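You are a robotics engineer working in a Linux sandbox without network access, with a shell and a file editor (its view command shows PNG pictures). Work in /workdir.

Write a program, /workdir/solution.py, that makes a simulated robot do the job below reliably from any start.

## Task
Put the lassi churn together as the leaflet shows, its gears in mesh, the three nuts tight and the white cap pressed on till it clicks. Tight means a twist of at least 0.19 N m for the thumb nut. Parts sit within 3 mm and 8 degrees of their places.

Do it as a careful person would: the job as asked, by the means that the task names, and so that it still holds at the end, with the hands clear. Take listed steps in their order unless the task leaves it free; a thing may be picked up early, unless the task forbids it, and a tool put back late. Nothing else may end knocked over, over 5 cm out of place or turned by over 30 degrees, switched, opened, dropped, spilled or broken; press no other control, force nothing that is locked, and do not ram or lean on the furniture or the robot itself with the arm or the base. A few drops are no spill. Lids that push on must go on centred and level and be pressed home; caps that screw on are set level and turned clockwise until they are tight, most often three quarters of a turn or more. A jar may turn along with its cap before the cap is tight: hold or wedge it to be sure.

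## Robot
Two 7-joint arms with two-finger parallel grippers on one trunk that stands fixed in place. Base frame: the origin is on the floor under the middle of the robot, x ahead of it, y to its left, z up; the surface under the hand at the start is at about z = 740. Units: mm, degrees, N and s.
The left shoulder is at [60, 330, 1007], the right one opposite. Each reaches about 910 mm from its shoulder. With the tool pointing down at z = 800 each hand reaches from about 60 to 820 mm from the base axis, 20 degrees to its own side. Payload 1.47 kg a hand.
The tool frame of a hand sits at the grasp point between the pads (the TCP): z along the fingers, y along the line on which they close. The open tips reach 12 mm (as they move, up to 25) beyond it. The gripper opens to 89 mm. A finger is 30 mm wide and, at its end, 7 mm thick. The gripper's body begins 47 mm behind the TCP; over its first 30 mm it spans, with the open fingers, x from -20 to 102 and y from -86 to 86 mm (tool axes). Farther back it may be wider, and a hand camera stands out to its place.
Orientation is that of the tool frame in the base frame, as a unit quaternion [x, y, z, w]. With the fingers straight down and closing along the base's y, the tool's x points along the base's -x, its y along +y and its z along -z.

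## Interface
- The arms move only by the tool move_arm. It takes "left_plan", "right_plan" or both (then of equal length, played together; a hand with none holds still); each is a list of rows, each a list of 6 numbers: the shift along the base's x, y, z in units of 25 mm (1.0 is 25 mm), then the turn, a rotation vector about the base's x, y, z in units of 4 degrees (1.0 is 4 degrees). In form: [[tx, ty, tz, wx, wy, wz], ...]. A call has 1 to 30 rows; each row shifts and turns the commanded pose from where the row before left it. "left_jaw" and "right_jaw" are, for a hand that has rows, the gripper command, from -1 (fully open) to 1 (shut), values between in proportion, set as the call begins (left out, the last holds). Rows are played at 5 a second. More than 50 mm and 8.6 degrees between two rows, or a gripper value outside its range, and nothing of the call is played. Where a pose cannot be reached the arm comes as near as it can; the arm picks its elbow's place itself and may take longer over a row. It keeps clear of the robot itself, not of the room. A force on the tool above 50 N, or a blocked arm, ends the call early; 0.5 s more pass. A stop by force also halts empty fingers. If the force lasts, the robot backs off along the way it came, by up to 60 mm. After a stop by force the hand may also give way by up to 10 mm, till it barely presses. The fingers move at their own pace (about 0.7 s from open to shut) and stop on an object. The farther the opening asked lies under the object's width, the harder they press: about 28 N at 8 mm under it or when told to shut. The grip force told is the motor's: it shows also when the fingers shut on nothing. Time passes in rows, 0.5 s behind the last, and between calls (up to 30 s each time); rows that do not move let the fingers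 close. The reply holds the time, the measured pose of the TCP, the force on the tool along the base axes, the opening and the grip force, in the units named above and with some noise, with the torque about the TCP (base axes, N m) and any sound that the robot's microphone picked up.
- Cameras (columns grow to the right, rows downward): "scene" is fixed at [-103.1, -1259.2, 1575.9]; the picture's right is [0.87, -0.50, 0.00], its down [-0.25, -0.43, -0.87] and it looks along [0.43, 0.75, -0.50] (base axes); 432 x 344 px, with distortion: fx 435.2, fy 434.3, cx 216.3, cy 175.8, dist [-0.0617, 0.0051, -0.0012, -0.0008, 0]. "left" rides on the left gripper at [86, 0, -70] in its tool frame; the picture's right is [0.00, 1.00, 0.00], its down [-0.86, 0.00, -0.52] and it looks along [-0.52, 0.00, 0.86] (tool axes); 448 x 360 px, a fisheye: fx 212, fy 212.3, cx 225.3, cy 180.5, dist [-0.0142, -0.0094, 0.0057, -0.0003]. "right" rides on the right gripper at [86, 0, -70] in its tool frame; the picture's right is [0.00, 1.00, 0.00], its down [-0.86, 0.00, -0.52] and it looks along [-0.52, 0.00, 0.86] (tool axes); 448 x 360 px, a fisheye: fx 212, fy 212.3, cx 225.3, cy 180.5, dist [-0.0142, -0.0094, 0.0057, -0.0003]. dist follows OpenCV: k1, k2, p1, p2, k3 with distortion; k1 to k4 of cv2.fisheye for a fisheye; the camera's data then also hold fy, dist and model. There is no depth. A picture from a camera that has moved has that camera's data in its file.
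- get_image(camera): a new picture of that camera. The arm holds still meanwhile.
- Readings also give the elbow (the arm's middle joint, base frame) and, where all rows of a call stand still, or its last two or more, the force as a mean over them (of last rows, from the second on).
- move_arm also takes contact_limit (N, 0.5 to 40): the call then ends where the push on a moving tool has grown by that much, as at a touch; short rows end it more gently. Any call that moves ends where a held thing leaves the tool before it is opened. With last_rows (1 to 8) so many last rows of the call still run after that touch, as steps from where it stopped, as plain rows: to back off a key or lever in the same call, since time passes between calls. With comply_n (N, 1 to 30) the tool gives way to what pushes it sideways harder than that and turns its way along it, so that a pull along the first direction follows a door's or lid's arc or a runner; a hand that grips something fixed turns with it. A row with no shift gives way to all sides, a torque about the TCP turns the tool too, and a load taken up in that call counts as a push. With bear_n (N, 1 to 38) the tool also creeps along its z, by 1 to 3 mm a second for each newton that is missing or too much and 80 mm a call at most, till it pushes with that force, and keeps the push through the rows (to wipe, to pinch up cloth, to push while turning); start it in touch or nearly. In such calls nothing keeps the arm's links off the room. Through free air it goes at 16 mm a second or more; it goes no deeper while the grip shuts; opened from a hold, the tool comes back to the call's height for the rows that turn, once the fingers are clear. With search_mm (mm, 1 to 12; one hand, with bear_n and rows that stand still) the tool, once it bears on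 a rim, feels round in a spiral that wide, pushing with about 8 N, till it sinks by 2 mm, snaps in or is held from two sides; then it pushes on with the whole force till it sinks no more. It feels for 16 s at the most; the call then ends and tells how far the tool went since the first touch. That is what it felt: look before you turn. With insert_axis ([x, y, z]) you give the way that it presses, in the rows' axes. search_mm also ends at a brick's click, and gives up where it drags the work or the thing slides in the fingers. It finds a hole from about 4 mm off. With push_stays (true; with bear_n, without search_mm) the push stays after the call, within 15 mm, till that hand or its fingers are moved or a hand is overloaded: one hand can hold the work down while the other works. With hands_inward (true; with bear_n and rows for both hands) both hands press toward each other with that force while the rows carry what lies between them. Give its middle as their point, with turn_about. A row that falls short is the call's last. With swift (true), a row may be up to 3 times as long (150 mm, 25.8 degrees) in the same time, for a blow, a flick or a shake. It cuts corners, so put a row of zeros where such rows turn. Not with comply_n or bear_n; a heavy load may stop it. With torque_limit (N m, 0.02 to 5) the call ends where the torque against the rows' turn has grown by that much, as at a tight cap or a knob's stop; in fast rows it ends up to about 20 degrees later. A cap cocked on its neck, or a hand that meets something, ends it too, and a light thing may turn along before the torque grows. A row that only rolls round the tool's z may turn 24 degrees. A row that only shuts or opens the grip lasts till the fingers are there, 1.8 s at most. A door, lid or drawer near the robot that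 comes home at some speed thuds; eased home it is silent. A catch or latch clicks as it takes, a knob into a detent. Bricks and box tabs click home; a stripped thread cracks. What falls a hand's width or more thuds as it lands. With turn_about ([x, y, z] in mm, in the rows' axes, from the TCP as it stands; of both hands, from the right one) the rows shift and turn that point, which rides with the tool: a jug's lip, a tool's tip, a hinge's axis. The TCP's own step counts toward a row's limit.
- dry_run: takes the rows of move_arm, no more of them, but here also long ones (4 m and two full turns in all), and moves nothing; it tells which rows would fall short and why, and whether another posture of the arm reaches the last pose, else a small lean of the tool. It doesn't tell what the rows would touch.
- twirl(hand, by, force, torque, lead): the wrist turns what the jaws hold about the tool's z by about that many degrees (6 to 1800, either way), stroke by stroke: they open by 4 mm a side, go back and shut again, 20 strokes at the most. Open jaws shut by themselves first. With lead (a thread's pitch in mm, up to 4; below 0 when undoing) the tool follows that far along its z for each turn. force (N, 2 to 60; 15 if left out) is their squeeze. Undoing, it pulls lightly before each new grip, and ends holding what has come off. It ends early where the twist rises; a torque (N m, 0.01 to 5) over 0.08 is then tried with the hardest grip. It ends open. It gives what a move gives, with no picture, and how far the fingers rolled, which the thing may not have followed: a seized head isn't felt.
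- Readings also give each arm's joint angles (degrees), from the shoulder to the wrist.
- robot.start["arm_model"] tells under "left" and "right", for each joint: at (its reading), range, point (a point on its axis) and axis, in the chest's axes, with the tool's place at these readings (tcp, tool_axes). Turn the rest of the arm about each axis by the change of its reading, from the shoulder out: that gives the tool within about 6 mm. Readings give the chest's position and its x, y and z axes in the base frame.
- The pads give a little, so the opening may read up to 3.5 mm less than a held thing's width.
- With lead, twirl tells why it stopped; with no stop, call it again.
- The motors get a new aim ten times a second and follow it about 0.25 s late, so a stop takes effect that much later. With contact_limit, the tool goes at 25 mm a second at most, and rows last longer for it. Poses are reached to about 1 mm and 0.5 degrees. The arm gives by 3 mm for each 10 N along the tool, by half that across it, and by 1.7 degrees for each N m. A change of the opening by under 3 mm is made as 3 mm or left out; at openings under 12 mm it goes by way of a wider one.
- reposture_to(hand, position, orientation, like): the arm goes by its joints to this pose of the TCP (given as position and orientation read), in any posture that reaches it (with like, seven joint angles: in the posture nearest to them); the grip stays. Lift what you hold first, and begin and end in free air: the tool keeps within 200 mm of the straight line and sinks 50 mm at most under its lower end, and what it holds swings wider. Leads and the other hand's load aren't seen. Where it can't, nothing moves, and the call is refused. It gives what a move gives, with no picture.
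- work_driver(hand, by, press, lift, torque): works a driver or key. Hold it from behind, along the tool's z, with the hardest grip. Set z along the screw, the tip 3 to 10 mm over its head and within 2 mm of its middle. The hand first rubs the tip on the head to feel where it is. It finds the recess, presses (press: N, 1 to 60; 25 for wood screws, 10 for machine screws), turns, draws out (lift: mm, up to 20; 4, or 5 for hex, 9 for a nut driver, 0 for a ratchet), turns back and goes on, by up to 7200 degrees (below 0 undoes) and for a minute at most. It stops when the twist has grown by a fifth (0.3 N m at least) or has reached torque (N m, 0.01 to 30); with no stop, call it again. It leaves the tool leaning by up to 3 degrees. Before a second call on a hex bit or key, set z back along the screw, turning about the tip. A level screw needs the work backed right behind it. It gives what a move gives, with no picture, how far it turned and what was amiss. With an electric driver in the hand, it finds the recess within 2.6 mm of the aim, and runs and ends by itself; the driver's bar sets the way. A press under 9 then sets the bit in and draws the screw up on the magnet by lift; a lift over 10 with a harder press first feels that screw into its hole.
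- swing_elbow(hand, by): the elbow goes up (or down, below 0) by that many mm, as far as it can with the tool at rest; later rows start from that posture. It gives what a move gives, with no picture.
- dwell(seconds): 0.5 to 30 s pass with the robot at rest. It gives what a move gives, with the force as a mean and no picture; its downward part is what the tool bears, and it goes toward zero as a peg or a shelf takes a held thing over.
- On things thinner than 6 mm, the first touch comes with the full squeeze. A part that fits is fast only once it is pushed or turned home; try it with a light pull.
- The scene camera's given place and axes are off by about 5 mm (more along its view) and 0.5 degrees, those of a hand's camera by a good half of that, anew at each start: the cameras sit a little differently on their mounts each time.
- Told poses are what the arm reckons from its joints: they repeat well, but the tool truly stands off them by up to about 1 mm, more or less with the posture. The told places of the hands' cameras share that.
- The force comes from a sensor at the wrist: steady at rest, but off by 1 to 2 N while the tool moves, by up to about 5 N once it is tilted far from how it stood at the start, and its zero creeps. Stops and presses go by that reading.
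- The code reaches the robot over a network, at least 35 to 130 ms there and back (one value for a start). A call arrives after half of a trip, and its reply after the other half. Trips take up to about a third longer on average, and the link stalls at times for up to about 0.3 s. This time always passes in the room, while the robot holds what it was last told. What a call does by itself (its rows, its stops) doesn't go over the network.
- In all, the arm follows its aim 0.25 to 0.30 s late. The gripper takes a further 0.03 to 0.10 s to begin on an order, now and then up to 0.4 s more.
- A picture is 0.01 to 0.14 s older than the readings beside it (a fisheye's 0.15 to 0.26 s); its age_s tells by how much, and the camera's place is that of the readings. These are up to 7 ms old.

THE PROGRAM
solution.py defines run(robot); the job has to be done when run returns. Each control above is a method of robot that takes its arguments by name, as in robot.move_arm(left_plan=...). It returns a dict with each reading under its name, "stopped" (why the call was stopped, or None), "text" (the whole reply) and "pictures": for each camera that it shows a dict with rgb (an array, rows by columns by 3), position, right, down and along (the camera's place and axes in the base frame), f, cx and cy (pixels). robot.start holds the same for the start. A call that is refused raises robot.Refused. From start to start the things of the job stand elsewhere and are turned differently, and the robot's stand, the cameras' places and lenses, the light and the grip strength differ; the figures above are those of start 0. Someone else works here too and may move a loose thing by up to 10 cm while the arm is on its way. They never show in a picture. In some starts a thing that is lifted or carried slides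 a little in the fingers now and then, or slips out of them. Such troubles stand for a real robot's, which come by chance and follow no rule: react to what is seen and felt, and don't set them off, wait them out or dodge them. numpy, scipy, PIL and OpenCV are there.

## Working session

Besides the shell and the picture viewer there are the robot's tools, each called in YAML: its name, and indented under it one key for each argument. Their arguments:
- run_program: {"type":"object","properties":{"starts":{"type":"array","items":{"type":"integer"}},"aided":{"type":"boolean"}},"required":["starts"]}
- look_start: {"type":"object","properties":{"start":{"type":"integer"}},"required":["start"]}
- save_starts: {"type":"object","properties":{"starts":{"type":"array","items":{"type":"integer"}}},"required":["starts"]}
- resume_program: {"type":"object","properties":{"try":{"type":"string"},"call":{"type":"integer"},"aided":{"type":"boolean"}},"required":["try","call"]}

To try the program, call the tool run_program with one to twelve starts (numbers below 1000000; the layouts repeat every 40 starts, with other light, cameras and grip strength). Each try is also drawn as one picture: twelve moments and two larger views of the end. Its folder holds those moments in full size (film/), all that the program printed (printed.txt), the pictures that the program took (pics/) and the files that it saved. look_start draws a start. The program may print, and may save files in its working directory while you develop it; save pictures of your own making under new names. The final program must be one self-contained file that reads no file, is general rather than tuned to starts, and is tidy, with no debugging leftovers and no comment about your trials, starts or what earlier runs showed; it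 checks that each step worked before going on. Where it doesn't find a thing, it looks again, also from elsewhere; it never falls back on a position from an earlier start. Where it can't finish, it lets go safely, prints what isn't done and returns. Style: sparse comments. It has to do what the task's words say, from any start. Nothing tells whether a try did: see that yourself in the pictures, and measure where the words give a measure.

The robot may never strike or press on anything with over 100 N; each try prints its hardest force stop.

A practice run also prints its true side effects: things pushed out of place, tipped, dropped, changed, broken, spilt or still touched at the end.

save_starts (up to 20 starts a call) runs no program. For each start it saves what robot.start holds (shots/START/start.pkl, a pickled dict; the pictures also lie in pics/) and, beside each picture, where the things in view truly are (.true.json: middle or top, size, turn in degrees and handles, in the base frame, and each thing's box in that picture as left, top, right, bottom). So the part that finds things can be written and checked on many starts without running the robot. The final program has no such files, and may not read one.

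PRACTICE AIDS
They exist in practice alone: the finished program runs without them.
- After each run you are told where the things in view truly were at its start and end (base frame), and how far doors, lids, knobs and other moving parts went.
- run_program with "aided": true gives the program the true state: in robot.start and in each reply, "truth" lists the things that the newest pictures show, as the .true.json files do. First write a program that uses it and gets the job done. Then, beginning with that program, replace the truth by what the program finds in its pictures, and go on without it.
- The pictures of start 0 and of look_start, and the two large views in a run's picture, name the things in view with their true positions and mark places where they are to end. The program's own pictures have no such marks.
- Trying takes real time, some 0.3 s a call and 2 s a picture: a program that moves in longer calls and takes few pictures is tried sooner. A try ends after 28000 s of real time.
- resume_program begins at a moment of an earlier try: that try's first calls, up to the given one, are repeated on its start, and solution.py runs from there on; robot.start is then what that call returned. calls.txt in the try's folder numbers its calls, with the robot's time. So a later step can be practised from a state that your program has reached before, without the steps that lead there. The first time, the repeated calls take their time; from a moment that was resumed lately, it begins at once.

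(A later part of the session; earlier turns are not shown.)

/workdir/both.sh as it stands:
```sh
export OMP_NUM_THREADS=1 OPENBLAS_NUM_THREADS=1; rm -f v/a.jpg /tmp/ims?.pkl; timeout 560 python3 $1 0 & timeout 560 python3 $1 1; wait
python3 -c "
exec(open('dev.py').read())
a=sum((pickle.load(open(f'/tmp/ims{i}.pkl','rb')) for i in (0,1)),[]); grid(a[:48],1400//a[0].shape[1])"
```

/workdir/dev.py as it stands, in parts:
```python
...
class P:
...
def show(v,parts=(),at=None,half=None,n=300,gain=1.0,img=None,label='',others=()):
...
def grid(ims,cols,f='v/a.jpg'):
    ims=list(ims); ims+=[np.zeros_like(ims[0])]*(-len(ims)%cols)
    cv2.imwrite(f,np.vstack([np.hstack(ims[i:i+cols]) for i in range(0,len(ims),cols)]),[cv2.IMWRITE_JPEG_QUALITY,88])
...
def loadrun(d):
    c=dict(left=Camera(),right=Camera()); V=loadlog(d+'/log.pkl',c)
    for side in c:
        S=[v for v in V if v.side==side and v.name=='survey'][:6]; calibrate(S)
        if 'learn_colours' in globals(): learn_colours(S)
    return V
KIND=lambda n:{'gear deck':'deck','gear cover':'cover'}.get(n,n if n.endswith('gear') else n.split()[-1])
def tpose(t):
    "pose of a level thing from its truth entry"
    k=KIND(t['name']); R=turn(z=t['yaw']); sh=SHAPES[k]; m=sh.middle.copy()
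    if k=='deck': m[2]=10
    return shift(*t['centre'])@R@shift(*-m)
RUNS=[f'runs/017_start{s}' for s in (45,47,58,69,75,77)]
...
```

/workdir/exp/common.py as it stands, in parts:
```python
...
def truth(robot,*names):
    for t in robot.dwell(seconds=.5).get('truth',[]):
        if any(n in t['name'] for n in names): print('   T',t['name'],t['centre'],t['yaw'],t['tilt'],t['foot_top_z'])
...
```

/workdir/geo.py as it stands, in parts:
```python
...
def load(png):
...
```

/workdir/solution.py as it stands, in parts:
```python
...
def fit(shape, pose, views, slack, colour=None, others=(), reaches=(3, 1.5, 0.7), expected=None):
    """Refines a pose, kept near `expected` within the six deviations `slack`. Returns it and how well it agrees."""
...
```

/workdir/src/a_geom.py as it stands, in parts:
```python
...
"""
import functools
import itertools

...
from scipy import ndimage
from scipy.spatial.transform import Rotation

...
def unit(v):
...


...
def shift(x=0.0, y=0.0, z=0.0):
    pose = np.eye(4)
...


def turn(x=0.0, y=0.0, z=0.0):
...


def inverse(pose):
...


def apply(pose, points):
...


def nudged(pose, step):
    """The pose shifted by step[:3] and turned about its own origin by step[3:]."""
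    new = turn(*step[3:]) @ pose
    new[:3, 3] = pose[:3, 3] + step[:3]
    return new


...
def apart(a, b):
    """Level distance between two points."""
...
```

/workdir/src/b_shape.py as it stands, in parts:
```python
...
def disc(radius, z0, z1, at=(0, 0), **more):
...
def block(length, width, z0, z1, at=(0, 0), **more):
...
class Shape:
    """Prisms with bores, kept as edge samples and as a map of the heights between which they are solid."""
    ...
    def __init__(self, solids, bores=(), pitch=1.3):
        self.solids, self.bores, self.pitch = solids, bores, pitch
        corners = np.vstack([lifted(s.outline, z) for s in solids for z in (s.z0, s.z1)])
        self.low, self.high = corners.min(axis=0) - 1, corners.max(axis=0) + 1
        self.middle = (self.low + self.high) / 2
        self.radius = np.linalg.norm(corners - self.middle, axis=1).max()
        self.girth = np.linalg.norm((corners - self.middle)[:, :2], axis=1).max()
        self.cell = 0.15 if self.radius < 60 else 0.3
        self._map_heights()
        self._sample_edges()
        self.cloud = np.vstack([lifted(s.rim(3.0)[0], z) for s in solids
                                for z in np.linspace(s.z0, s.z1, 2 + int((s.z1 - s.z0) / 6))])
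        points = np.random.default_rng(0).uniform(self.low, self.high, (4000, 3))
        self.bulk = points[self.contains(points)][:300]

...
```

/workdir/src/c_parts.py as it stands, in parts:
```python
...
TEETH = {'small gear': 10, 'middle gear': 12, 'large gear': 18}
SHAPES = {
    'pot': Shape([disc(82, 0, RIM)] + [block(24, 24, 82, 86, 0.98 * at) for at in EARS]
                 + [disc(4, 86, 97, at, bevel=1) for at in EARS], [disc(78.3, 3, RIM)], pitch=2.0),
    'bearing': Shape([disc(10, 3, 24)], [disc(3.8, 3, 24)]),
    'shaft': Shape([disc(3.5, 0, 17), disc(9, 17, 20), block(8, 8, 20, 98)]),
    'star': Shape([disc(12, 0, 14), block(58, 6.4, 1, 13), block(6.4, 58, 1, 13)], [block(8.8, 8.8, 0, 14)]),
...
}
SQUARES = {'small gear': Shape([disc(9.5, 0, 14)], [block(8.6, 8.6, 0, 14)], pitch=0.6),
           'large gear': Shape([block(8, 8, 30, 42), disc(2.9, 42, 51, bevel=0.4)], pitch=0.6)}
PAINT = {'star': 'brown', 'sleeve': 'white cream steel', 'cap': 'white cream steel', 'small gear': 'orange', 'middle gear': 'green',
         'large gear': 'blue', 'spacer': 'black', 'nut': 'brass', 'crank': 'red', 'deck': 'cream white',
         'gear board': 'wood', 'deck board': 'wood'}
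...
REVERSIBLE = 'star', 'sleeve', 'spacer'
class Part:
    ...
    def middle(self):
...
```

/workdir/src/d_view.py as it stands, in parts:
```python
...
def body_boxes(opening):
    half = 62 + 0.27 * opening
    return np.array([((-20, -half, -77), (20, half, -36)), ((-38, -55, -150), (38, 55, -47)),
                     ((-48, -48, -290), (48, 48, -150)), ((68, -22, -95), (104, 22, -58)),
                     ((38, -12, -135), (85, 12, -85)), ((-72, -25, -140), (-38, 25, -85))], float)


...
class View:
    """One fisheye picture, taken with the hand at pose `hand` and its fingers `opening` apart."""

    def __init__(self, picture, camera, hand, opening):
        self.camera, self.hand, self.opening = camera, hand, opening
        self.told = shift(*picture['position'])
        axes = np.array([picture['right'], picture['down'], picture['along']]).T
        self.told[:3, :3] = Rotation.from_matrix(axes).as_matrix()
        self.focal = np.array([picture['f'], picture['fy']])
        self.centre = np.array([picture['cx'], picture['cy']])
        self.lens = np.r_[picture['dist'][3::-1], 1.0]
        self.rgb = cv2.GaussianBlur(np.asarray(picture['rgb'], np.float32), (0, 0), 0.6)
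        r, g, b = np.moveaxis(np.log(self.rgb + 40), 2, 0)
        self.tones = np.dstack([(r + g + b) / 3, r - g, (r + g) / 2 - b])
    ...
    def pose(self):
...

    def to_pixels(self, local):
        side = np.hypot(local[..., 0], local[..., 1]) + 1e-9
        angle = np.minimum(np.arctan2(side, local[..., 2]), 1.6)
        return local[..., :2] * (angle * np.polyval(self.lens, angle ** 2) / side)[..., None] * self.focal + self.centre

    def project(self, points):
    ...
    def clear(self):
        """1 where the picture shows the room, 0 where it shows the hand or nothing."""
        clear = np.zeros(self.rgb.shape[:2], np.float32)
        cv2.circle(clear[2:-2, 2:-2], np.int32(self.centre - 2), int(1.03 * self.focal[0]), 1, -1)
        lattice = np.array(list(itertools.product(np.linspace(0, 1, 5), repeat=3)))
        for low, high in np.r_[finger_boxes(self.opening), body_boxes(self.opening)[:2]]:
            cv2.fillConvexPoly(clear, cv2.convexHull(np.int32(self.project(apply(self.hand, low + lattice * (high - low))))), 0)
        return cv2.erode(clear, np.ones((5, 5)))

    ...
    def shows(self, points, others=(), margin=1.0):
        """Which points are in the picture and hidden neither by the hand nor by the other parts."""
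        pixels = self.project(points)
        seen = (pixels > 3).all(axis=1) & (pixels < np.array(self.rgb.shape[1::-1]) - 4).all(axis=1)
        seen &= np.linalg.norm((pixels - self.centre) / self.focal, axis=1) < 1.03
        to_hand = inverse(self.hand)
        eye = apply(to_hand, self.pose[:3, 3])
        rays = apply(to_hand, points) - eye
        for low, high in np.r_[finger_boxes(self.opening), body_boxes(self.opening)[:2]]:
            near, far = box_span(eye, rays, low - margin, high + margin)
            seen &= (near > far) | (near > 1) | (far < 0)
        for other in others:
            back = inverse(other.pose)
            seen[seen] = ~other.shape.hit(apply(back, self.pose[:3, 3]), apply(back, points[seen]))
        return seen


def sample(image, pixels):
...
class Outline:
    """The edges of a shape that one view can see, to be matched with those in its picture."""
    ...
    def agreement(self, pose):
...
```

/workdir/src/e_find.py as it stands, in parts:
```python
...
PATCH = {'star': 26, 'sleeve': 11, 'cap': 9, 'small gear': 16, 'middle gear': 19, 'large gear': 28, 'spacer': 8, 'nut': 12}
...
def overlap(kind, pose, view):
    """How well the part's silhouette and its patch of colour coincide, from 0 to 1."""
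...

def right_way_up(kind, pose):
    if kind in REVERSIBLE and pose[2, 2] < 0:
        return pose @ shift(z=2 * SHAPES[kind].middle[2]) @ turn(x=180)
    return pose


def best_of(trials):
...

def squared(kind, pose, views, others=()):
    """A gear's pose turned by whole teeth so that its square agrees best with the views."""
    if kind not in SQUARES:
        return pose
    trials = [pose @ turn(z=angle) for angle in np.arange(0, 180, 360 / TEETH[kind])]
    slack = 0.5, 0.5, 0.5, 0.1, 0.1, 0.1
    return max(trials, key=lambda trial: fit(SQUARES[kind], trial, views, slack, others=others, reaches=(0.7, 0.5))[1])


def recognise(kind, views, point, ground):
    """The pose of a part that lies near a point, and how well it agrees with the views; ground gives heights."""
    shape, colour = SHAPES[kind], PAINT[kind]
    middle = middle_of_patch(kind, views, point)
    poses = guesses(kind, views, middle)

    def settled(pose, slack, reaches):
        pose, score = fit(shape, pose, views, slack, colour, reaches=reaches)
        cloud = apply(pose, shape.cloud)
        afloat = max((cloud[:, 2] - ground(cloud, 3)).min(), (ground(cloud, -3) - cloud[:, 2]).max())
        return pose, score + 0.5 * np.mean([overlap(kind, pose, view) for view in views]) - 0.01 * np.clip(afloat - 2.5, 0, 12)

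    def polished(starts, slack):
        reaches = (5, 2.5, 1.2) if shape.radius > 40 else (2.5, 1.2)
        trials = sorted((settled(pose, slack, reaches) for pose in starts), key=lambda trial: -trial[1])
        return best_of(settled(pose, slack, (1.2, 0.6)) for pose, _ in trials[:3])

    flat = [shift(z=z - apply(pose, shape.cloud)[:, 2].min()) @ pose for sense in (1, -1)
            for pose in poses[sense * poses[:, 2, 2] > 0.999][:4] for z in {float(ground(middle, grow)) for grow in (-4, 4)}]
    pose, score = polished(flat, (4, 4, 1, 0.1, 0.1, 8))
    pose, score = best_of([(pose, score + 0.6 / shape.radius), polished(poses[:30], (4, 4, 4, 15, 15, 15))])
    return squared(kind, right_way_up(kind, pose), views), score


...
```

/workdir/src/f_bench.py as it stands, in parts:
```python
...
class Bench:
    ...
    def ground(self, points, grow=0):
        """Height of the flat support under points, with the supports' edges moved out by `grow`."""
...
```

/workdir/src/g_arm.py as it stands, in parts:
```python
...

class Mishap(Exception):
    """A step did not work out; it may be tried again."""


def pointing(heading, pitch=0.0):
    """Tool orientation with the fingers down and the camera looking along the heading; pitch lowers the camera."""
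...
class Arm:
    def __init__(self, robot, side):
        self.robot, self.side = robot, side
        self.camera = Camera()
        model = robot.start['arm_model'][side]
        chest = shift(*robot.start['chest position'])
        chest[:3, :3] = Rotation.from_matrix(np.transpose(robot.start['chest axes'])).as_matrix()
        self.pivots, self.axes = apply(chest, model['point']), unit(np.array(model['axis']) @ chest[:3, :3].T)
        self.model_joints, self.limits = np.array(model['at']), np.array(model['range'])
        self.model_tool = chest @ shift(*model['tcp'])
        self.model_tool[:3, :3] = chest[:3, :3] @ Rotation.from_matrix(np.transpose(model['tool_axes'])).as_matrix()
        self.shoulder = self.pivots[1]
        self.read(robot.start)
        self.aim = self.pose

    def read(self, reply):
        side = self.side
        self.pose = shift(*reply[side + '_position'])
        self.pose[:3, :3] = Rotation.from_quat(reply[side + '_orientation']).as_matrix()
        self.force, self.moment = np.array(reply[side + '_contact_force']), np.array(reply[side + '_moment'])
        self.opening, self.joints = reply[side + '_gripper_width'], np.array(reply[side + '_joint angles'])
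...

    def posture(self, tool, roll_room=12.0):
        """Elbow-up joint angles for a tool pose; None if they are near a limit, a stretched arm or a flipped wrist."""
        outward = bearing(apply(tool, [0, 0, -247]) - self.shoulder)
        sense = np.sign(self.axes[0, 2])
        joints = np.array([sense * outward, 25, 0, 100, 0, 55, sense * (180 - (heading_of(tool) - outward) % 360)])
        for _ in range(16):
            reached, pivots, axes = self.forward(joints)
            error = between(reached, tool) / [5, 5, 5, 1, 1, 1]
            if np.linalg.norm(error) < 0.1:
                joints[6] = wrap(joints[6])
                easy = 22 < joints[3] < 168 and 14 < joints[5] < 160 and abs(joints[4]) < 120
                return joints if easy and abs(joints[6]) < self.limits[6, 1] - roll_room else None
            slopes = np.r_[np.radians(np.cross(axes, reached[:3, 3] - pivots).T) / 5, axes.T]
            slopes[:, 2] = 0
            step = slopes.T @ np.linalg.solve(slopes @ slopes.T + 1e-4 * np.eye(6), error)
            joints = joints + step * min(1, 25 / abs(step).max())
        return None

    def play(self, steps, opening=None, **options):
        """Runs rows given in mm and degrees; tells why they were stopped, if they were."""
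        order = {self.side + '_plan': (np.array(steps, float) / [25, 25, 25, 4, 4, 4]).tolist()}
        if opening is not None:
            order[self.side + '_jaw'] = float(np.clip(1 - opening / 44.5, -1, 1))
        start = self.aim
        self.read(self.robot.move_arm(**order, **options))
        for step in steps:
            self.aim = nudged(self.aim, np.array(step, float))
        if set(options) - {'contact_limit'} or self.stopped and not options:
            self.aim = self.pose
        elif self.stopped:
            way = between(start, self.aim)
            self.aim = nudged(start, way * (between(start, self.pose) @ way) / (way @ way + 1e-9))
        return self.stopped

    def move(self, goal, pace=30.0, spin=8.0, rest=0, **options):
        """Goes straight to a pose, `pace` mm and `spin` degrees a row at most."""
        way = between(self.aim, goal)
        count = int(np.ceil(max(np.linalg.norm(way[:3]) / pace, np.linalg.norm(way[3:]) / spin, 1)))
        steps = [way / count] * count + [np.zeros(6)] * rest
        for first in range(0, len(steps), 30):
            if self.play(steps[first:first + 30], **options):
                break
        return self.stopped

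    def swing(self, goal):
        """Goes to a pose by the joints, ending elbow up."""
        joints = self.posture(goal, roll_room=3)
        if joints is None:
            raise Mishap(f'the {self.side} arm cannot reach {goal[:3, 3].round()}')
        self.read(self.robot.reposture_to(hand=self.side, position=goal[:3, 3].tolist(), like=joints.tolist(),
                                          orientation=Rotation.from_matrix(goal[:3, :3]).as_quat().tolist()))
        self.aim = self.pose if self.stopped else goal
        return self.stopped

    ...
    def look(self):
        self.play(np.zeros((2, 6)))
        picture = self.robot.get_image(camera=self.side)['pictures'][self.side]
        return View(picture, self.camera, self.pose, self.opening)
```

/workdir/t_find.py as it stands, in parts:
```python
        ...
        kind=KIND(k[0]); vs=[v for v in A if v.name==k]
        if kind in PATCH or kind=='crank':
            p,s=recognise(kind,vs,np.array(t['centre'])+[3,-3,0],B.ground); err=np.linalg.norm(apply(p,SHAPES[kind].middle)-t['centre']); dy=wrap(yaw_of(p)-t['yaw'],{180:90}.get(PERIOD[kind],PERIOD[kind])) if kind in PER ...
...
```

```bash
cd /workdir && cat > t1.py <<'E'
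exec(open('dev.py').read())
ims=[]
for d in RUNS:
  A=loadrun(d); T=pickle.load(open(d+'/truth.pkl','rb'))
  for k,t in T.items():
    kind=KIND(k[0]); vs=[v for v in A if v.name==k]
    if kind in('nut','middle gear') and t['tilt'] in (0,180) and vs:
        shape=SHAPES[kind]; o=f"{d[-2:]} {kind[:3]} {t['tilt']}"
        for flip in 0,180:
            p=shift(*t['centre'])@turn(z=t['yaw'])@turn(x=flip)@shift(*-shape.middle)
            p,s=fit(shape,p,vs,(4,4,1,.1,.1,8),PAINT[kind],reaches=(2.5,1.2,.6))
            O=[Outline(shape,p,v,PAINT[kind]) for v in vs]; a=np.concatenate([x.agreement(p) for x in O]); sd=np.concatenate([x.sides for x in O])!=0
            o+=f" | z{apply(p,shape.middle)[2]-t['centre'][2]:.1f} sil {a[sd].mean():.2f} {sd.sum()} in {a[~sd].mean():.2f} {(~sd).sum()} ov {np.mean([overlap(kind,p,v) for v in vs]):.2f}"
            if kind=='nut' and d[-2:]=='45': ims+=[show(v,[P(shape,p)],n=230,gain=1.4) for v in vs]
        if kind=='nut' and d[-2:]=='45': ims+=[show(v,[],t['centre'],18,n=230,gain=1.4) for v in vs]
        print(o)
grid(ims,6)
E
python3 t1.py
```

```text
45 nut 0 | z0.0 sil 0.79 167 in 0.51 69 ov 0.86 | z3.5 sil 0.75 175 in 0.21 181 ov 0.86
45 nut 180 | z-3.3 sil 0.78 158 in 0.39 76 ov 0.86 | z-0.1 sil 0.79 161 in 0.36 192 ov 0.86
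47 mid 0 | z0.4 sil 0.49 484 in 0.36 459 ov 0.85 | z-4.1 sil 0.50 467 in 0.36 326 ov 0.86
47 nut 0 | z-0.8 sil 0.65 174 in 0.45 63 ov 0.86 | z1.8 sil 0.64 172 in 0.14 183 ov 0.86
47 nut 0 | z-0.6 sil 0.65 160 in 0.40 75 ov 0.87 | z2.9 sil 0.62 165 in 0.15 186 ov 0.87
58 mid 0 | z0.3 sil 0.64 512 in 0.41 384 ov 0.85 | z-4.0 sil 0.63 517 in 0.45 248 ov 0.86
58 nut 0 | z0.3 sil 0.67 168 in 0.41 63 ov 0.86 | z3.9 sil 0.62 180 in 0.15 175 ov 0.85
69 mid 0 | z0.7 sil 0.63 511 in 0.42 435 ov 0.85 | z-3.7 sil 0.63 522 in 0.43 288 ov 0.86
69 nut 0 | z0.6 sil 0.74 160 in 0.40 74 ov 0.90 | z4.4 sil 0.70 170 in 0.16 185 ov 0.90
69 nut 0 | z0.6 sil 0.79 155 in 0.44 76 ov 0.92 | z4.3 sil 0.74 167 in 0.16 184 ov 0.91
75 mid 0 | z0.0 sil 0.51 562 in 0.38 421 ov 0.80 | z-3.7 sil 0.53 555 in 0.42 290 ov 0.82
77 mid 0 | z-0.1 sil 0.61 526 in 0.41 441 ov 0.85 | z-4.5 sil 0.61 518 in 0.43 310 ov 0.86
77 nut 0 | z-0.0 sil 0.68 165 in 0.42 69 ov 0.89 | z3.4 sil 0.66 175 in 0.18 181 ov 0.89
77 nut 0 | z-0.3 sil 0.75 158 in 0.39 75 ov 0.91 | z3.5 sil 0.71 168 in 0.16 181 ov 0.91
```

View /workdir/v/a.jpg

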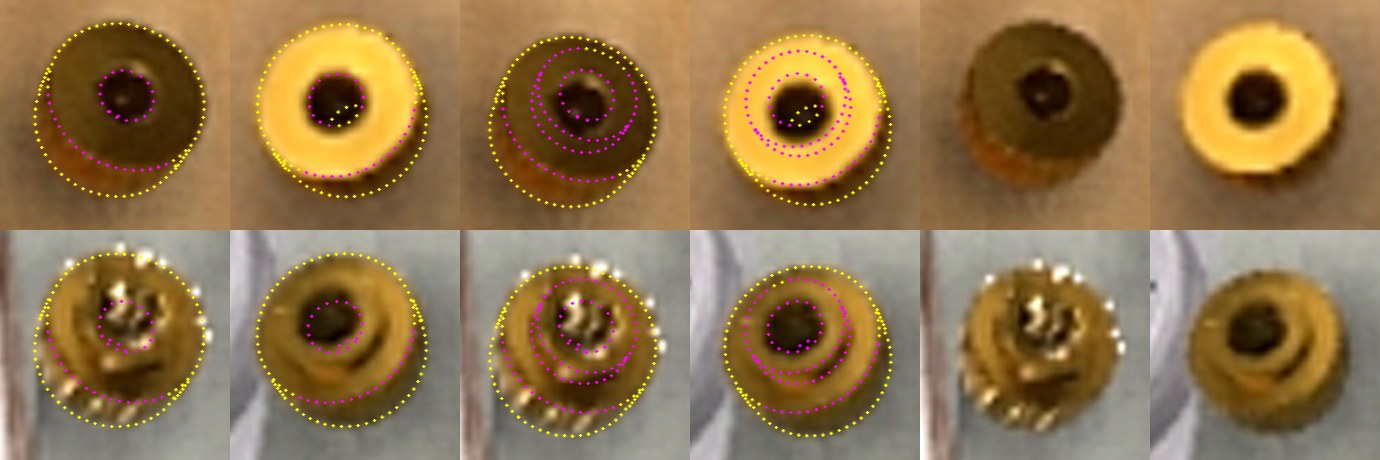

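```bash
cd /workdir && python3 - <<'E'
s=open('src/e_find.py').read()
s=s.replace('''def squared(''','''def evidence(shape, pose, views, colour, others=()):
    """How well a silhouette agrees with the views, and how many inner edges the shape explains."""
    outlines = [o for o in (Outline(shape, pose, view, colour, others) for view in views) if len(o.points) > 10]
    if not outlines:
        return 0.0
    agreement, inner = np.concatenate([o.agreement(pose) for o in outlines]), np.concatenate([o.sides == 0 for o in outlines])
    return float((agreement - 0.17 * inner).sum() / ((~inner).sum() + 5))


def squared(''')
s=s.replace('''        pose, score = fit(shape, pose, views, slack, colour, reaches=reaches)
        cloud''','''        pose, _ = fit(shape, pose, views, slack, colour, reaches=reaches)
        score = evidence(shape, pose, views, colour) + 0.5 * np.mean([overlap(kind, pose, view) for view in views])
        cloud''')
s=s.replace("return pose, score + 0.5 * np.mean([overlap(kind, pose, view) for view in views]) - 0.01 * np.clip(afloat - 2.5, 0, 12)","return pose, score - 0.012 * np.clip(afloat - 2, 0, 12)")
open('src/e_find.py','w').write(s)
s=open('t_find.py').read()
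s=s.replace("if kind in PATCH or kind=='crank':","if vs and (kind in PATCH or kind=='crank'):")
open('t_find.py','w').write(s)
E
bash both.sh t_find.py | grep -v front
cat > t1.py <<'E'
exec(open('dev.py').read())
ims=[]
for d in RUNS:
  A=loadrun(d); T=pickle.load(open(d+'/truth.pkl','rb'))
  for k,t in T.items():
    kind=KIND(k[0]); vs=[v for v in A if v.name==k]
    if kind=='large gear':
        p,s=fit(SHAPES[kind],tpose(t),vs,(4,4,2,5,5,3),'blue')
        r=[fit(SQUARES[kind], p@turn(z=a), vs, (.5,.5,.5,.1,.1,.1), reaches=(0.7, 0.5)) for a in range(0,90,10)]
        print(d[-2:],t['tilt'],np.array([x[1] for x in r]))
        ims+=[show(v,[P(SQUARES[kind],r[0][0])][:j],apply(p,[0,0,38]),16,n=230,gain=1.8) for j in (0,) for v in vs]
grid(ims,6)
E
python3 t1.py
```

```text
   sle 85/90 e2.8 y0 s0.77; spa 88/90 e2.1 y0 s0.77; spa 0/0 e2.7 y0 s1.02; cra 5/6 e0.9 y-0 s1.16;  21s
   sta 0/0 e5.4 y-0 s1.42; sta 0/0 e4.2 y0 s1.41; mid 0/0 e2.7 y0 s1.28; cra 6/6 e2.1 y-0 s1.13;  22s
   sle 0/0 e2.9 y0 s0.94; sma 37/35 e1.5 y-0 s1.19; lar 0/0 e1.0 y40 s1.27; cra 111/113 e1.0 y12 s1.32;  21s
   sta 11/11 e2.0 y1 s1.24; mid 20/20 e0.4 y2 s1.14; cra 22/20 e2.7 y1 s1.03; nut 180/180 e0.5 y0 s1.47;  21s
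   sta 12/13 e4.0 y0 s1.27; sta 14/15 e3.2 y-1 s1.13; lar 0/0 e0.6 y20 s1.29; cra 13/13 e0.9 y2 s1.03; nut 57/56 e0.9 y0 s1.21;  22s
   sta 17/17 e4.9 y-1 s1.08; sta 0/0 e4.4 y-0 s1.19; spa 88/90 e0.7 y0 s0.78; cra 5/6 e2.1 y1 s1.10; nut 58/53 e0.5 y0 s1.18; nut 38/38 e0.6 y0 s1.23;  22s
45 0 [0.5  0.48 0.45 0.44 0.43 0.45 0.46 0.46 0.47]
47 0 [0.37 0.38 0.39 0.38 0.38 0.35 0.34 0.34 0.36]
58 0 [0.4  0.4  0.41 0.38 0.36 0.38 0.4  0.41 0.4 ]
69 0 [0.52 0.52 0.41 0.43 0.38 0.4  0.4  0.46 0.5 ]
75 0 [0.45 0.44 0.44 0.43 0.43 0.44 0.41 0.41 0.42]
77 0 [0.41 0.42 0.42 0.41 0.43 0.43 0.42 0.43 0.4 ]
```

View /workdir/v/a.jpg

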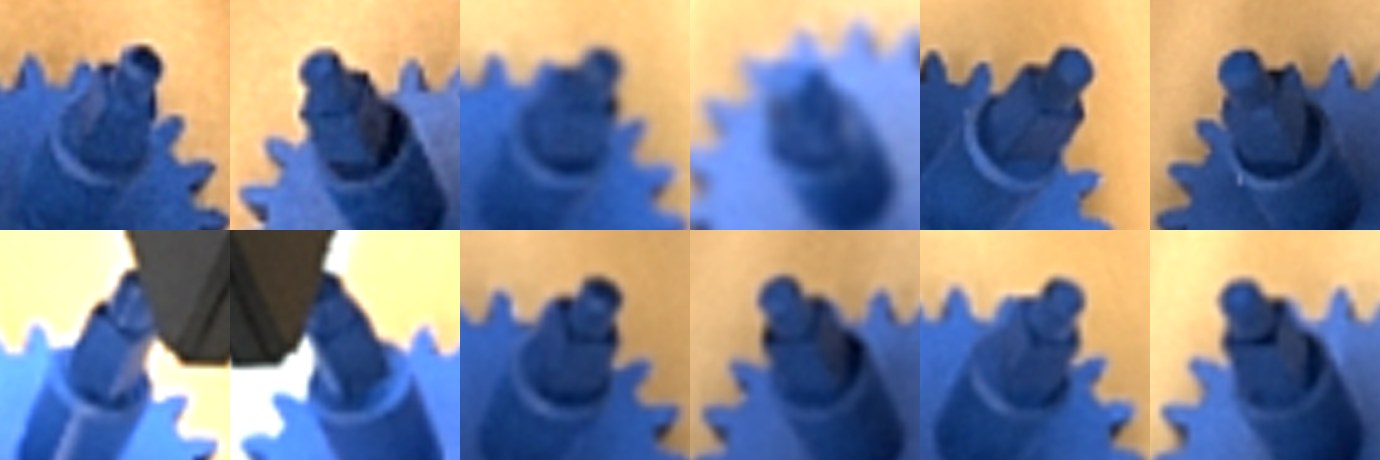

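```bash
cd /workdir && cat > t1.py <<'E'
exec(open('dev.py').read())
def square_scores(shape,pose,views,yaws,pw=.5):
    scores=np.zeros(len(yaws))
    slips=np.array(list(itertools.product(np.arange(-1.5,1.6,.5),repeat=2)))
    for view in views:
        for k,yaw in enumerate(yaws):
            trial=pose@turn(z=yaw); o=Outline(shape,trial,view)
            keep=abs(o.points[:,:2]).max(axis=1)>3.9; keep&=abs(o.points[:,:2]).max(axis=1)<4.5
            if keep.sum()<10: continue
            pts,dirs=o.points[keep],o.directions[keep]
            px=view.project(apply(trial,pts)); n=unit(view.project(apply(trial,pts+.1*dirs))-px)[:,::-1]*[-1,1]
            g=sample(view.tones,px+.8*n+slips[:,None])-sample(view.tones,px-.8*n+slips[:,None])
            _,lab=np.unique(np.round(np.cross(pts,dirs),1),axis=0,return_inverse=True)
            s=sum((lab==e).sum()*np.linalg.norm(g[:,lab==e].mean(axis=1),axis=1)**pw for e in range(lab.max()+1))
            scores[k]+=(s/len(pts)**.5).max()
    return scores
if __name__=='__main__':
 for d in RUNS:
  A=loadrun(d); T=pickle.load(open(d+'/truth.pkl','rb'))
  for k,t in T.items():
    kind=KIND(k[0]); vs=[v for v in A if v.name==k]
    if kind in SQUARES and t['tilt']<3:
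        p,s=fit(SHAPES[kind],tpose(t),vs,(4,4,2,5,5,3),PAINT[kind])
        for pw in .5,1:
            r=square_scores(SHAPES[kind],p,vs,np.arange(-40,50,10) if kind[0]=='l' else np.arange(-36,50,18),pw); print(d[-2:],kind[:3],pw,r/r.max())
E
python3 t1.py | sort -k2,3
```

```text
45 lar 0.5 [0.85 0.88 0.89 0.96 1.   0.95 0.89 0.84 0.86]
47 lar 0.5 [0.88 0.86 0.87 0.92 0.95 0.99 1.   0.98 0.92]
58 lar 0.5 [0.85 0.85 0.92 0.98 1.   0.99 0.93 0.86 0.83]
69 lar 0.5 [0.93 0.92 0.93 0.98 1.   0.99 0.97 0.93 0.93]
75 lar 0.5 [0.83 0.88 0.93 0.97 1.   0.97 0.94 0.88 0.87]
77 lar 0.5 [0.88 0.82 0.89 0.94 1.   0.98 0.94 0.87 0.87]
45 lar 1 [0.74 0.78 0.79 0.94 1.   0.91 0.81 0.75 0.76]
47 lar 1 [0.81 0.76 0.83 0.88 0.95 0.99 1.   0.96 0.84]
58 lar 1 [0.75 0.73 0.85 0.97 1.   0.95 0.86 0.71 0.72]
69 lar 1 [0.85 0.85 0.86 0.92 1.   0.96 0.89 0.88 0.86]
75 lar 1 [0.76 0.82 0.89 0.95 1.   0.96 0.91 0.8  0.79]
77 lar 1 [0.81 0.73 0.86 0.89 1.   0.97 0.92 0.78 0.81]
45 sma 0.5 [0.84 0.95 1.   0.82 0.75]
47 sma 0.5 [0.76 0.91 1.   0.87 0.71]
58 sma 0.5 [0.68 0.82 1.   0.89 0.67]
69 sma 0.5 [0.67 0.83 1.   0.84 0.65]
75 sma 0.5 [0.99 0.95 0.97 0.94 1.  ]
45 sma 1 [0.65 0.86 1.   0.7  0.56]
47 sma 1 [0.64 0.84 1.   0.8  0.55]
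58 sma 1 [0.51 0.74 1.   0.81 0.51]
69 sma 1 [0.5  0.74 1.   0.76 0.49]
75 sma 1 [0.89 0.89 1.   0.89 0.91]
```

```bash
cd /workdir && ls runs && for r in 012 013 014 015; do grep -hiE "search|twirl|heard|rolled" runs/${r}*/printed.txt | cut -c1-430 | head -7; echo; done; cat exp/e1.py exp/e3.py exp/e10.py
```

```text
002_start0
004_start0
005_start32
006_start32
007_start32
008_start1
008_start32
009_start32
010_start32
011_start32
012_start32
013_start32
014_start32
015_start32
016_start32
017_start42
017_start45
017_start47
017_start53
017_start58
017_start69
017_start75
017_start77
018_start69
search [625.  -18.4 865. ] hd 98.4 F [0.2 0.1 0.4] M [0.01, 0.01, 0.0] w 18.9 the right tool went since the first touch: [-0.9, 0.1, 0.1] | stopped in row 3 (right hand): it sank and bears again, or is held from two sides; the commanded pose is now the measured one
search [597.  -53.7 871.7] hd 89.6 F [0.9 0.5 0.7] M [0.02, -0.05, 0.02] w 16.0 the right tool went since the first touch: [0.2, -0.1, -0.7] | stopped in row 3 (right hand): it sank and bears again, or is held from two sides; the commanded pose is now the measured one
search [546.5 -23.8 883.4] hd 90.2 F [-0.6  0.4  0.6] M [0.0, 0.03, 0.0] w 16.0 the right tool went since the first touch: [-0.2, 0.2, -13.8] | stopped in row 3 (right hand): it sank and bears again, or is held from two sides; the commanded pose is now the measured one

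twirl [628.1  29.2 890.9] hd 90.4 F [-0.3 -0.1 -0.1] M [0.02, -0.03, 0.0] w 37.8 fingers rolled: 360.0 | strokes: 3
twirl [627.4  29.2 890. ] hd 90.4 F [-0.2  0.  -0.4] M [-0.01, -0.03, 0.01] w 37.8 fingers rolled: 360.0 | strokes: 3
twirl [628.   29.7 889.2] hd 90.3 F [-0.2  0.   0.1] M [0.0, -0.03, 0.01] w 37.8 fingers rolled: 360.0 | strokes: 3
twirl [626.8  29.1 887.6] hd -96.8 F [-0.1 -0.1  0.2] M [0.02, -0.01, 0.01] w 37.1 fingers rolled: 360.0 | strokes: 5
twirl [627.7  29.7 887.1] hd 83.1 F [ 0.  -0.4 -0.2] M [0.05, 0.01, 0.01] w 36.8 fingers rolled: 360.0 | strokes: 3

twirl [628.   29.8 889.4] hd 83.1 F [-0.1 -0.4 -0.1] M [0.05, -0.01, 0.01] w 0.0 fingers rolled: 0.0 | strokes: 0 | stopped: the grip shut on nothing
twirl [628.   30.1 890.2] hd 83.1 F [-0.2 -0.3 -0.3] M [0.05, -0.01, 0.0] w 0.0 fingers rolled: 0.0 | strokes: 0 | stopped: the jaws are shut, and hold nothing
search [646.  -63.8 886.9] hd 90.4 F [-0.4 -0.7  0.6] M [0.08, -0.01, -0.01] w 24.3 the right tool went since the first touch: [0.8, 1.1, -0.2] | stopped in row 3 (right hand): it sank and bears again, or is held from two sides; the commanded pose is now the measured one
rolled [646.3 -63.7 886. ] hd 50.0 F [-1.7 -1.2 -0.2] M [0.02, -0.06, 0.0] w 24.3 
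rolled [646.4 -63.5 885.5] hd 49.7 F [-0.1 -0.1 -0.1] M [0.02, -0.02, 0.02] w 25.0 
rolled [646.3 -63.8 884.2] hd 49.9 F [-0.4  0.1 -0.2] M [-0.05, -0.07, 0.0] w 25.0 
rolled [646.2 -63.4 882.7] hd 49.6 F [ 0.  -0.2 -0.1] M [-0.03, -0.05, 0.02] w 24.3 

search [596.9 -53.8 899.4] hd -179.4 F [-1.9  0.8 -0.6] M [-0.07, -0.11, 0.01] w 20.8 the left tool went since the first touch: [-1.9, 0.2, -8.6] | stopped in row 3 (left hand): it sank and bears again, or is held from two sides; the commanded pose is now the measured one
press [599.  -53.5 906.3] hd 89.9 F [-6.5 -5.8 14.2] M [-0.19, 0.21, 0.02] w 17.9 heard: snap

def run(robot):
    L=Arm(robot,'left'); R=Arm(robot,'right')
    L.swing(shift(400,400,1000)@pointing(90))
    pick(R,660,-170,836,90,8,'shaft')
    over(R,597.4,-2.1,90,960); toz(R,880); snap(R,'shaft')
    toz(R,845,pace=2,contact_limit=3); st(R,'shaft down'); truth(robot,'shaft')
    if R.pose[2,3]>866:
        R.play(np.zeros((3,6)),bear_n=5,search_mm=3); st(R,'search')
    R.set_fingers(25); toz(R,890); snap(R,'shaft free'); truth(robot,'shaft','pot')
    pick(R,731.3,-275,743,44+45+180,45,'star',20)
    snap(R,'star'); truth(robot,'star')
    over(R,597.4,-2.1,135); toz(R,875); snap(R,'star'); truth(robot,'star')
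    for dx,dy in ((0,0),(1,0),(0,-1),(2,0),(0,2)):
        R.move(shift(597.4+dx,-2.1+dy,875)@pointing(135)); toz(R,850,pace=2,contact_limit=3); st(R,f'star {dx} {dy}'); toz(R,875,pace=5); truth(robot,'shaft')
    toz(R,850,pace=2,contact_limit=3); R.play(np.zeros((3,6)),bear_n=4,search_mm=4); st(R,'search'); truth(robot,'shaft','star')
def run(robot):
    L,R=arms(robot); foot=shift(597.4,-2.1,745.7)@turn(z=-90)
    R.move(shift(597.4,-2.1,804)@pointing(135)); toz(R,790,pace=1,contact_limit=2); st(R,'star seat')
    R.set_fingers(52); toz(R,890); t,y=shaft_top(view(R,'star in'),foot); truth(robot,'shaft','star')
    G=take(R,'sleeve',shift(396,-230,750),90,22,6)
    over(R,*t[:2],90); toz(R,900); t,y=shaft_top(view(R,'sleeve hover'),foot)
    put(R,G,shift(t[0],t[1],835),13); R.move(shift(597.4,-2.1,835)@inverse(G)); toz(R,800,pace=4,contact_limit=2); st(R,'sleeve seat')
    R.set_fingers(36); toz(R,890); t,y=shaft_top(view(R,'sleeve in'),foot); truth(robot,'shaft','sleeve')
    G=take(R,'star',shift(738,-386,740)@turn(z=143),143+45,39,3)
    over(R,*t[:2],135); toz(R,900); t,y=shaft_top(view(R,'star hover'),foot)
    put(R,G,shift(t[0],t[1],835)@turn(z=y+180),13); R.move(shift(597.4,-2.1,835)@turn(z=90)@inverse(G)); toz(R,800,pace=4,contact_limit=2); st(R,'star seat')
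    R.set_fingers(52); toz(R,890); t,y=shaft_top(view(R,'star2 in'),foot); truth(robot,'shaft','star')
    over(R,400,-450,90,980)
    G=take(L,'deck',shift(601.3,314.5,762)@turn(z=-90.7),30,30.5,1.5,SPOUT)
    toz(L,900,pace=10); v=view(L,'deck held'); p=seen(v,'deck',L.pose@G,(2,2,2,3,3,3)); G=inverse(L.pose)@p; truth(robot,'deck')
    goal=shift(597.4,-2.1,833)@turn(z=-90); T=goal@inverse(G)
    L.move(shift(z=60)@T); R.swing(shift(597,-200,930)@pointing(90,55)); toz(R,850); snap(R,'deck under'); toz(R,930); R.swing(shift(400,-450,980)@pointing(90))
    L.move(shift(z=28)@T); v=view(L,'deck hover'); p=seen(v,'deck',L.pose@G,(2,2,2,3,3,3)); G=inverse(L.pose)@p; truth(robot,'deck')
    put(L,G,goal,26,3); snap(L,'deck down'); truth(robot,'deck','shaft','pot')
LIMIT=100
def run(robot):
    import time
    L,R=arms(robot)
    R.swing(shift(330,-520,1020)@pointing(90))
    over(L,710-81,162,270); toz(L,870,opening=30); toz(L,832,pace=5,contact_limit=3); L.set_fingers(0); st(L,'rim')
    for k in range(3): L.move(shift(-40,-5)@L.aim,pace=8); st(L,'drag'); truth(robot,'pot')
    toz(L,840,pace=2,rest=3); st(L,'lift'); truth(robot,'pot'); toz(L,832,pace=2)
    L.set_fingers(30); toz(L,950); truth(robot,'pot')
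    for k in range(130): time.sleep(1)
```

```bash
cd /workdir && ls runs/018_start69 runs/015_start32/pics | head -20; cat runs/015_start32/pics/*.json | head -30; df -h /workdir | tail -1; grep -h "stopped in row" runs/01[0-2]*/printed.txt | grep -v sank | cut -c1-400 | head -3
python3 - <<'E'
s=open('src/e_find.py').read()
a=s.index('def squared'); b=s.index('def recognise')
s=s[:a]+'''def squared(kind, pose, views, turns, others=()):
    """The pose turned by that one of the turns at which the faint edges of the part's square show best."""
    slips = np.array(list(itertools.product(np.arange(-1.5, 1.6, 0.5), repeat=2)))[:, None]

    def contrast(trial, view):
        outline = Outline(SHAPES[kind], trial, view, None, others)
        on_square = abs(abs(outline.points[:, :2]).max(axis=1) - 4.2) < 0.3
        points, directions = outline.points[on_square], outline.directions[on_square]
        if len(points) < 10:
            return 0.0
        pixels = view.project(apply(trial, points))
        across = unit(view.project(apply(trial, points + 0.1 * directions)) - pixels)[:, ::-1] * [-0.8, 0.8]
        slopes = sample(view.tones, pixels + across + slips) - sample(view.tones, pixels - across + slips)
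        edge = np.unique(np.cross(points, directions).round(1) + 0.0, axis=0, return_inverse=True)[1].ravel()
        return sum(np.linalg.norm(slopes[:, edge == k].sum(axis=1), axis=1) for k in set(edge)).max() / np.sqrt(len(points))

    return max((pose @ turn(z=angle) for angle in turns), key=lambda trial: sum(contrast(trial, view) for view in views))


'''+s[b:]
s=s.replace('''    pose, score = best_of([(pose, score + 0.6 / shape.radius), polished(poses[:30], (4, 4, 4, 15, 15, 15))])
    return squared(kind, right_way_up(kind, pose), views), score
''','''    cloud = apply(pose, shape.cloud)
    sink = min((ground(middle, grow) - cloud[:, 2].min() for grow in (-4, 4)), key=abs)
    pose, score = best_of([(shift(z=sink * (abs(sink) < 3.5)) @ pose, score + 0.6 / shape.radius),
                           polished(poses[:30], (4, 4, 4, 15, 15, 15))])
    if kind in ('small gear', 'large gear'):
        pose = squared(kind, pose, views, np.arange(0, 180, 360 / TEETH[kind]))
    return right_way_up(kind, pose), score
''')
s=s.replace('''def right_way_up(kind, pose):
    if kind in REVERSIBLE and pose[2, 2] < 0:
        return pose @ shift(z=2 * SHAPES[kind].middle[2]) @ turn(x=180)
    return pose
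''','''def reversed_pose(kind, pose):
    return pose @ shift(z=2 * SHAPES[kind].middle[2]) @ turn(x=180)
''').replace("return right_way_up(kind, pose), score","return reversed_pose(kind, pose) if kind in REVERSIBLE and pose[2, 2] < 0 else pose, score")
open('src/e_find.py','w').write(s)

s=open('src/c_parts.py').read()
a=s.index('SQUARES = {'); b=s.index('PAINT = {')
s=s[:a]+s[b:]
s=s.replace("'shaft': Shape([disc(3.5, 0, 17), disc(9, 17, 20), block(8, 8, 20, 98)]),","'shaft': Shape([disc(3.5, 0, 20), disc(9, 20, 24), block(8, 8, 24, 98)]),")
open('src/c_parts.py','w').write(s)

s=open('src/a_geom.py').read()
s=s.replace("import functools\n","import copy\nimport functools\n").replace("from scipy.spatial.transform","from scipy.spatial import ConvexHull\nfrom scipy.spatial.transform")
s=s.replace('''def nudged(''','''def apply_each(poses, points):
    return points @ poses[..., :3, :3].swapaxes(-1, -2) + poses[..., None, :3, 3]


def nudged(''')
open('src/a_geom.py','w').write(s)

s=open('src/b_shape.py').read()
s=s.replace("        points = np.random.default_rng(0)","        self.hull = self.cloud[ConvexHull(self.cloud).vertices]\n        points = np.random.default_rng(0)")
open('src/b_shape.py','w').write(s)

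s=open('src/d_view.py').read()
s=s.replace("np.array([((-20, -half, -77), (20, half, -36)), ((-38, -55, -150), (38, 55, -47)),","np.array([((-20, -half, -77), (20, -16, -36)), ((-20, 16, -77), (20, half, -36)), ((-38, -55, -150), (38, 55, -47)),")
s=s.replace("body_boxes(self.opening)[:2]","body_boxes(self.opening)[:3]")
s=s.replace('''    """One fisheye picture, taken with the hand at pose `hand` and its fingers `opening` apart."""

    def __init__(self, picture, camera, hand, opening):
        self.camera, self.hand, self.opening = camera, hand, opening
''','''    """One fisheye picture, taken with the hand at pose `hand`, its fingers `opening` apart and perhaps a part in them."""

    def __init__(self, picture, camera, hand, opening, held=None):
        self.camera, self.hand, self.opening, self.held = camera, hand, opening, held
''')
s=s.replace('''    def to_pixels(self, local):''','''    def moved(self, hand, opening, held=None):
        """This view as if the hand stood elsewhere."""
        view = copy.copy(self)
        view.told, view.hand, view.opening, view.held = hand @ inverse(self.hand) @ self.told, hand, opening, held
        return view

    def to_pixels(self, local):''')
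s=s.replace('''        return cv2.erode(clear, np.ones((5, 5)))''','''        if self.held:
            cv2.fillConvexPoly(clear, cv2.convexHull(np.int32(self.project(apply(self.hand @ self.held.pose, self.held.shape.hull)))), 0)
        return cv2.erode(clear, np.ones((5, 5)))''')
s=s.replace('''        for other in others:
            back''','''        if self.held:
            others = [*others, Part(self.held.kind, self.hand @ self.held.pose)]
        for other in others:
            back''')
open('src/d_view.py','w').write(s)

s=open('src/g_arm.py').read()
s=s.replace('''        self.aim = self.pose

    def read''','''        self.aim = self.pose
        self.held = None  # a part whose pose is given in the tool's frame
        self.sight = View(robot.start['pictures'][side], self.camera, self.pose, self.opening)
        outside = np.sign(self.shoulder[1])
        self.rest = shift(330, 520 * outside, 1020) @ pointing(-90 * outside)

    def read''')
s=s.replace('''    def posture(self, tool, roll_room=12.0):
        """Elbow-up joint angles for a tool pose; None if they are near a limit, a stretched arm or a flipped wrist."""
''','''    def may_reach(self, tools):
        return np.linalg.norm(apply_each(tools, WRIST[None])[..., 0, :] - self.shoulder, axis=-1) < 735

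    def posture(self, tool, roll_room=12.0):
        """Elbow-up joint angles for a tool pose; None if they are near a limit, a stretched arm or a flipped wrist."""
        if not self.may_reach(tool):
            return None
''').replace("apply(tool, [0, 0, -247])","apply(tool, WRIST)").replace("class Mishap(Exception):","WRIST = np.array([0, 0, -247.0])\n\n\nclass Mishap(Exception):")
s=s.replace("22 < joints[3] < 168","18 < joints[3] < 168")
s=s.replace('''    def play(self''','''    def reaches(self, *tools):
        return all(self.posture(tool) is not None for tool in tools)

    def play(self''')
s=s.replace("        if set(options) - {'contact_limit'} or self.stopped and not options:\n","        if 'bear_n' in options or self.stopped and 'contact_limit' not in options:\n")
a=s.index('    def move(self'); b=s.index('    def swing')
s=s[:a]+'''    def move(self, *goals, pace=30.0, spin=8.0, rest=0, **options):
        """Goes straight from pose to pose, `pace` mm and `spin` degrees a row at most."""
        steps = []
        for way in map(between, (self.aim, *goals), goals):
            count = int(np.ceil(max(np.linalg.norm(way[:3]) / pace, np.linalg.norm(way[3:]) / spin) - 1e-3))
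            steps += [way / max(count, 1)] * count
        steps += [np.zeros(6)] * max(rest, not steps)
        for first in range(0, len(steps), 30):
            if self.play(steps[first:first + 30], **options):
                break
        return self.stopped

    def rise(self, height, **options):
        return self.move(shift(z=height) @ self.aim, **options)

    def roll(self, angle, spin=23.5, **options):
        """Turns the hand about its own axis; with the fingers down, a positive angle is clockwise."""
        count = int(abs(angle) // spin) + 1
        return self.play([np.r_[0, 0, 0, self.aim[:3, 2] * angle / count]] * count, **options)

    def roll_room(self):
        """The least and the greatest angle by which the hand can roll."""
        sense = np.sign(self.axes[6] @ self.model_tool[:3, 2])
        return np.sort(sense * (self.limits[6] - self.joints[6])) + [18, -18]

'''+s[b:]
s=s.replace('''        self.play(np.zeros((2, 6)))
        picture''','''        self.play(np.zeros((1, 6)))
        picture''').replace("return View(picture, self.camera, self.pose, self.opening)","return View(picture, self.camera, self.pose, self.opening, self.held)")
open('src/g_arm.py','w').write(s)
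E
python3 -c "
exec(open('dev.py').read())
st=pickle.load(open('shots/0/start.pkl','rb')); print(st.keys(), st['arm_model']['right']['range'], st['pictures']['right'].keys())
class R: start=st
A=Arm(R,'right')
for r in (250,270,300,700,720,730): print(r,A.posture(shift(60+r,-330,780)@pointing(90)))
for r in (700,800,850,880): print(r,A.posture(shift(60+r,-330,765)@pointing(180,-40)))
t=time.time(); [A.posture(shift(600,-330,780)@pointing(90)) for _ in range(100)]; print(time.time()-t, A.roll_room(), A.joints)
"
```

```text
runs/015_start32/pics:
478_left.json
478_left.png
487_left.json
487_left.png
495_left.json
495_left.png
503_right.json
503_right.png
512_right.json
512_right.png
537_right.json
537_right.png

runs/018_start69:
calls.txt
film
film.png
pics
printed.txt
{"position": [399.3, -66.0, 870.1], "right": [-0.994, 0.109, -0.003], "down": [0.0917, 0.8492, 0.5201], "along": [0.0593, 0.5167, -0.8541], "f": 212.0, "cx": 225.3, "cy": 180.5, "fy": 212.3, "dist": [-0.0142, -0.0094, 0.0057, -0.0003], "model": "fisheye", "age_s": 0.167}{"position": [682.5, -54.8, 989.1], "right": [-0.0031, -1.0, -0.0024], "down": [-0.858, 0.0014, 0.5137], "along": [-0.5137, 0.0037, -0.858], "f": 212.0, "cx": 225.3, "cy": 180.5, "fy": 212.3, "dist": [-0.0142, -0.0094, 0.0057, -0.0003], "model": "fisheye", "age_s": 0.169}{"position": [684.3, -55.0, 1009.2], "right": [0.0089, -0.9997, -0.0241], "down": [-0.8471, -0.0204, 0.531], "along": [-0.5313, 0.0157, -0.8471], "f": 212.0, "cx": 225.3, "cy": 180.5, "fy": 212.3, "dist": [-0.0142, -0.0094, 0.0057, -0.0003], "model": "fisheye", "age_s": 0.184}{"position": [473.7, -403.7, 873.6], "right": [-1.0, 0.0014, 0.0016], "down": [0.002, 0.8563, 0.5165], "along": [-0.0006, 0.5165, -0.8563], "f": 212.0, "cx": 225.3, "cy": 180.5, "fy": 212.3, "dist": [-0.0142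, -0.0094, 0.0057, -0.0003], "model": "fisheye", "age_s": 0.24}{"position": [596.6, -138.3, 992.5], "right": [-1.0, 0.0009, 0.0017], "down": [0.0016, 0.8564, 0.5164], "along": [-0.001, 0.5164, -0.8564], "f": 212.0, "cx": 225.3, "cy": 180.5, "fy": 212.3, "dist": [-0.0142, -0.0094, 0.0057, -0.0003], "model": "fisheye", "age_s": 0.23}{"position": [598.3, -138.0, 1020.9], "right": [-1.0, 0.001, 0.0011], "down": [0.0013, 0.8563, 0.5163], "along": [-0.0004, 0.5163, -0.8563], "f": 212.0, "cx": 225.3, "cy": 180.5, "fy": 212.3, "dist": [-0.0142, -0.0094, 0.0057, -0.0003], "model": "fisheye", "age_s": 0.221}/dev/vda        252G  1.8G   80G   3% /
down [597.6  -1.9 876.3] hd 135.4 F [-0.1 -0.2  0.1] M [0.03, -0.01, 0.01] w 39.0 stopped in row 4 (right hand): the force on the tool changed by as much as was asked; the commanded pose now lies on the row's line, as far along as the tool got
star seat [597.2  -2.1 803.8] hd 135.0 F [ 0.1 -0.2  0.2] M [0.04, -0.02, 0.01] w 39.0 stopped in row 3 (right hand): the force on the tool changed by as much as was asked; the commanded pose now lies on the row's line, as far along as the tool got
sleeve seat [597.2  -2.1 815. ] hd 90.1 F [ 0.  -0.1  0.3] M [0.03, 0.0, 0.01] w 21.8 stopped in row 15 (right hand): the force on the tool changed by as much as was asked; the commanded pose now lies on the row's line, as far along as the tool got
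dict_keys(['stopped', 'text', 'time_s', 'left_position', 'left_orientation', 'left_contact_force', 'left_moment', 'left_gripper_width', 'left_grip_force', 'left_joint angles', 'left_elbow', 'right_position', 'right_orientation', 'right_contact_force', 'right_moment', 'right_gripper_width', 'right_grip_force', 'right_joint angles', 'right_elbow', 'chest position', 'chest axes', 'pictures', 'arm_model']) [[-175.0, 175.0], [-116.0, 118.0], [-175.0, 175.0], [-3.0, 181.0], [-175.0, 175.0], [-95.0, 178.0], [-175.0, 175.0]] dict_keys(['position', 'right', 'down', 'along', 'f', 'cx', 'cy', 'fy', 'dist', 'model', 'age_s', 'rgb'])
250 None
270 None
300 [ -0.02  -8.43   0.   163.45   0.01  24.98  89.99]
700 [-0.02 60.67  0.   54.92 -0.   64.41 90.  ]
720 [-0.02 70.41  0.   37.09 -0.   72.5  90.  ]
730 None
700 None
800 None
850 [-0.02 79.34  0.   40.73 -0.   19.94 -0.  ]
880 None
0.04790210723876953 [-301.7   12.3] [-72.5 -21.2  40.4 111.1  13.6  85.5 144.7]
```

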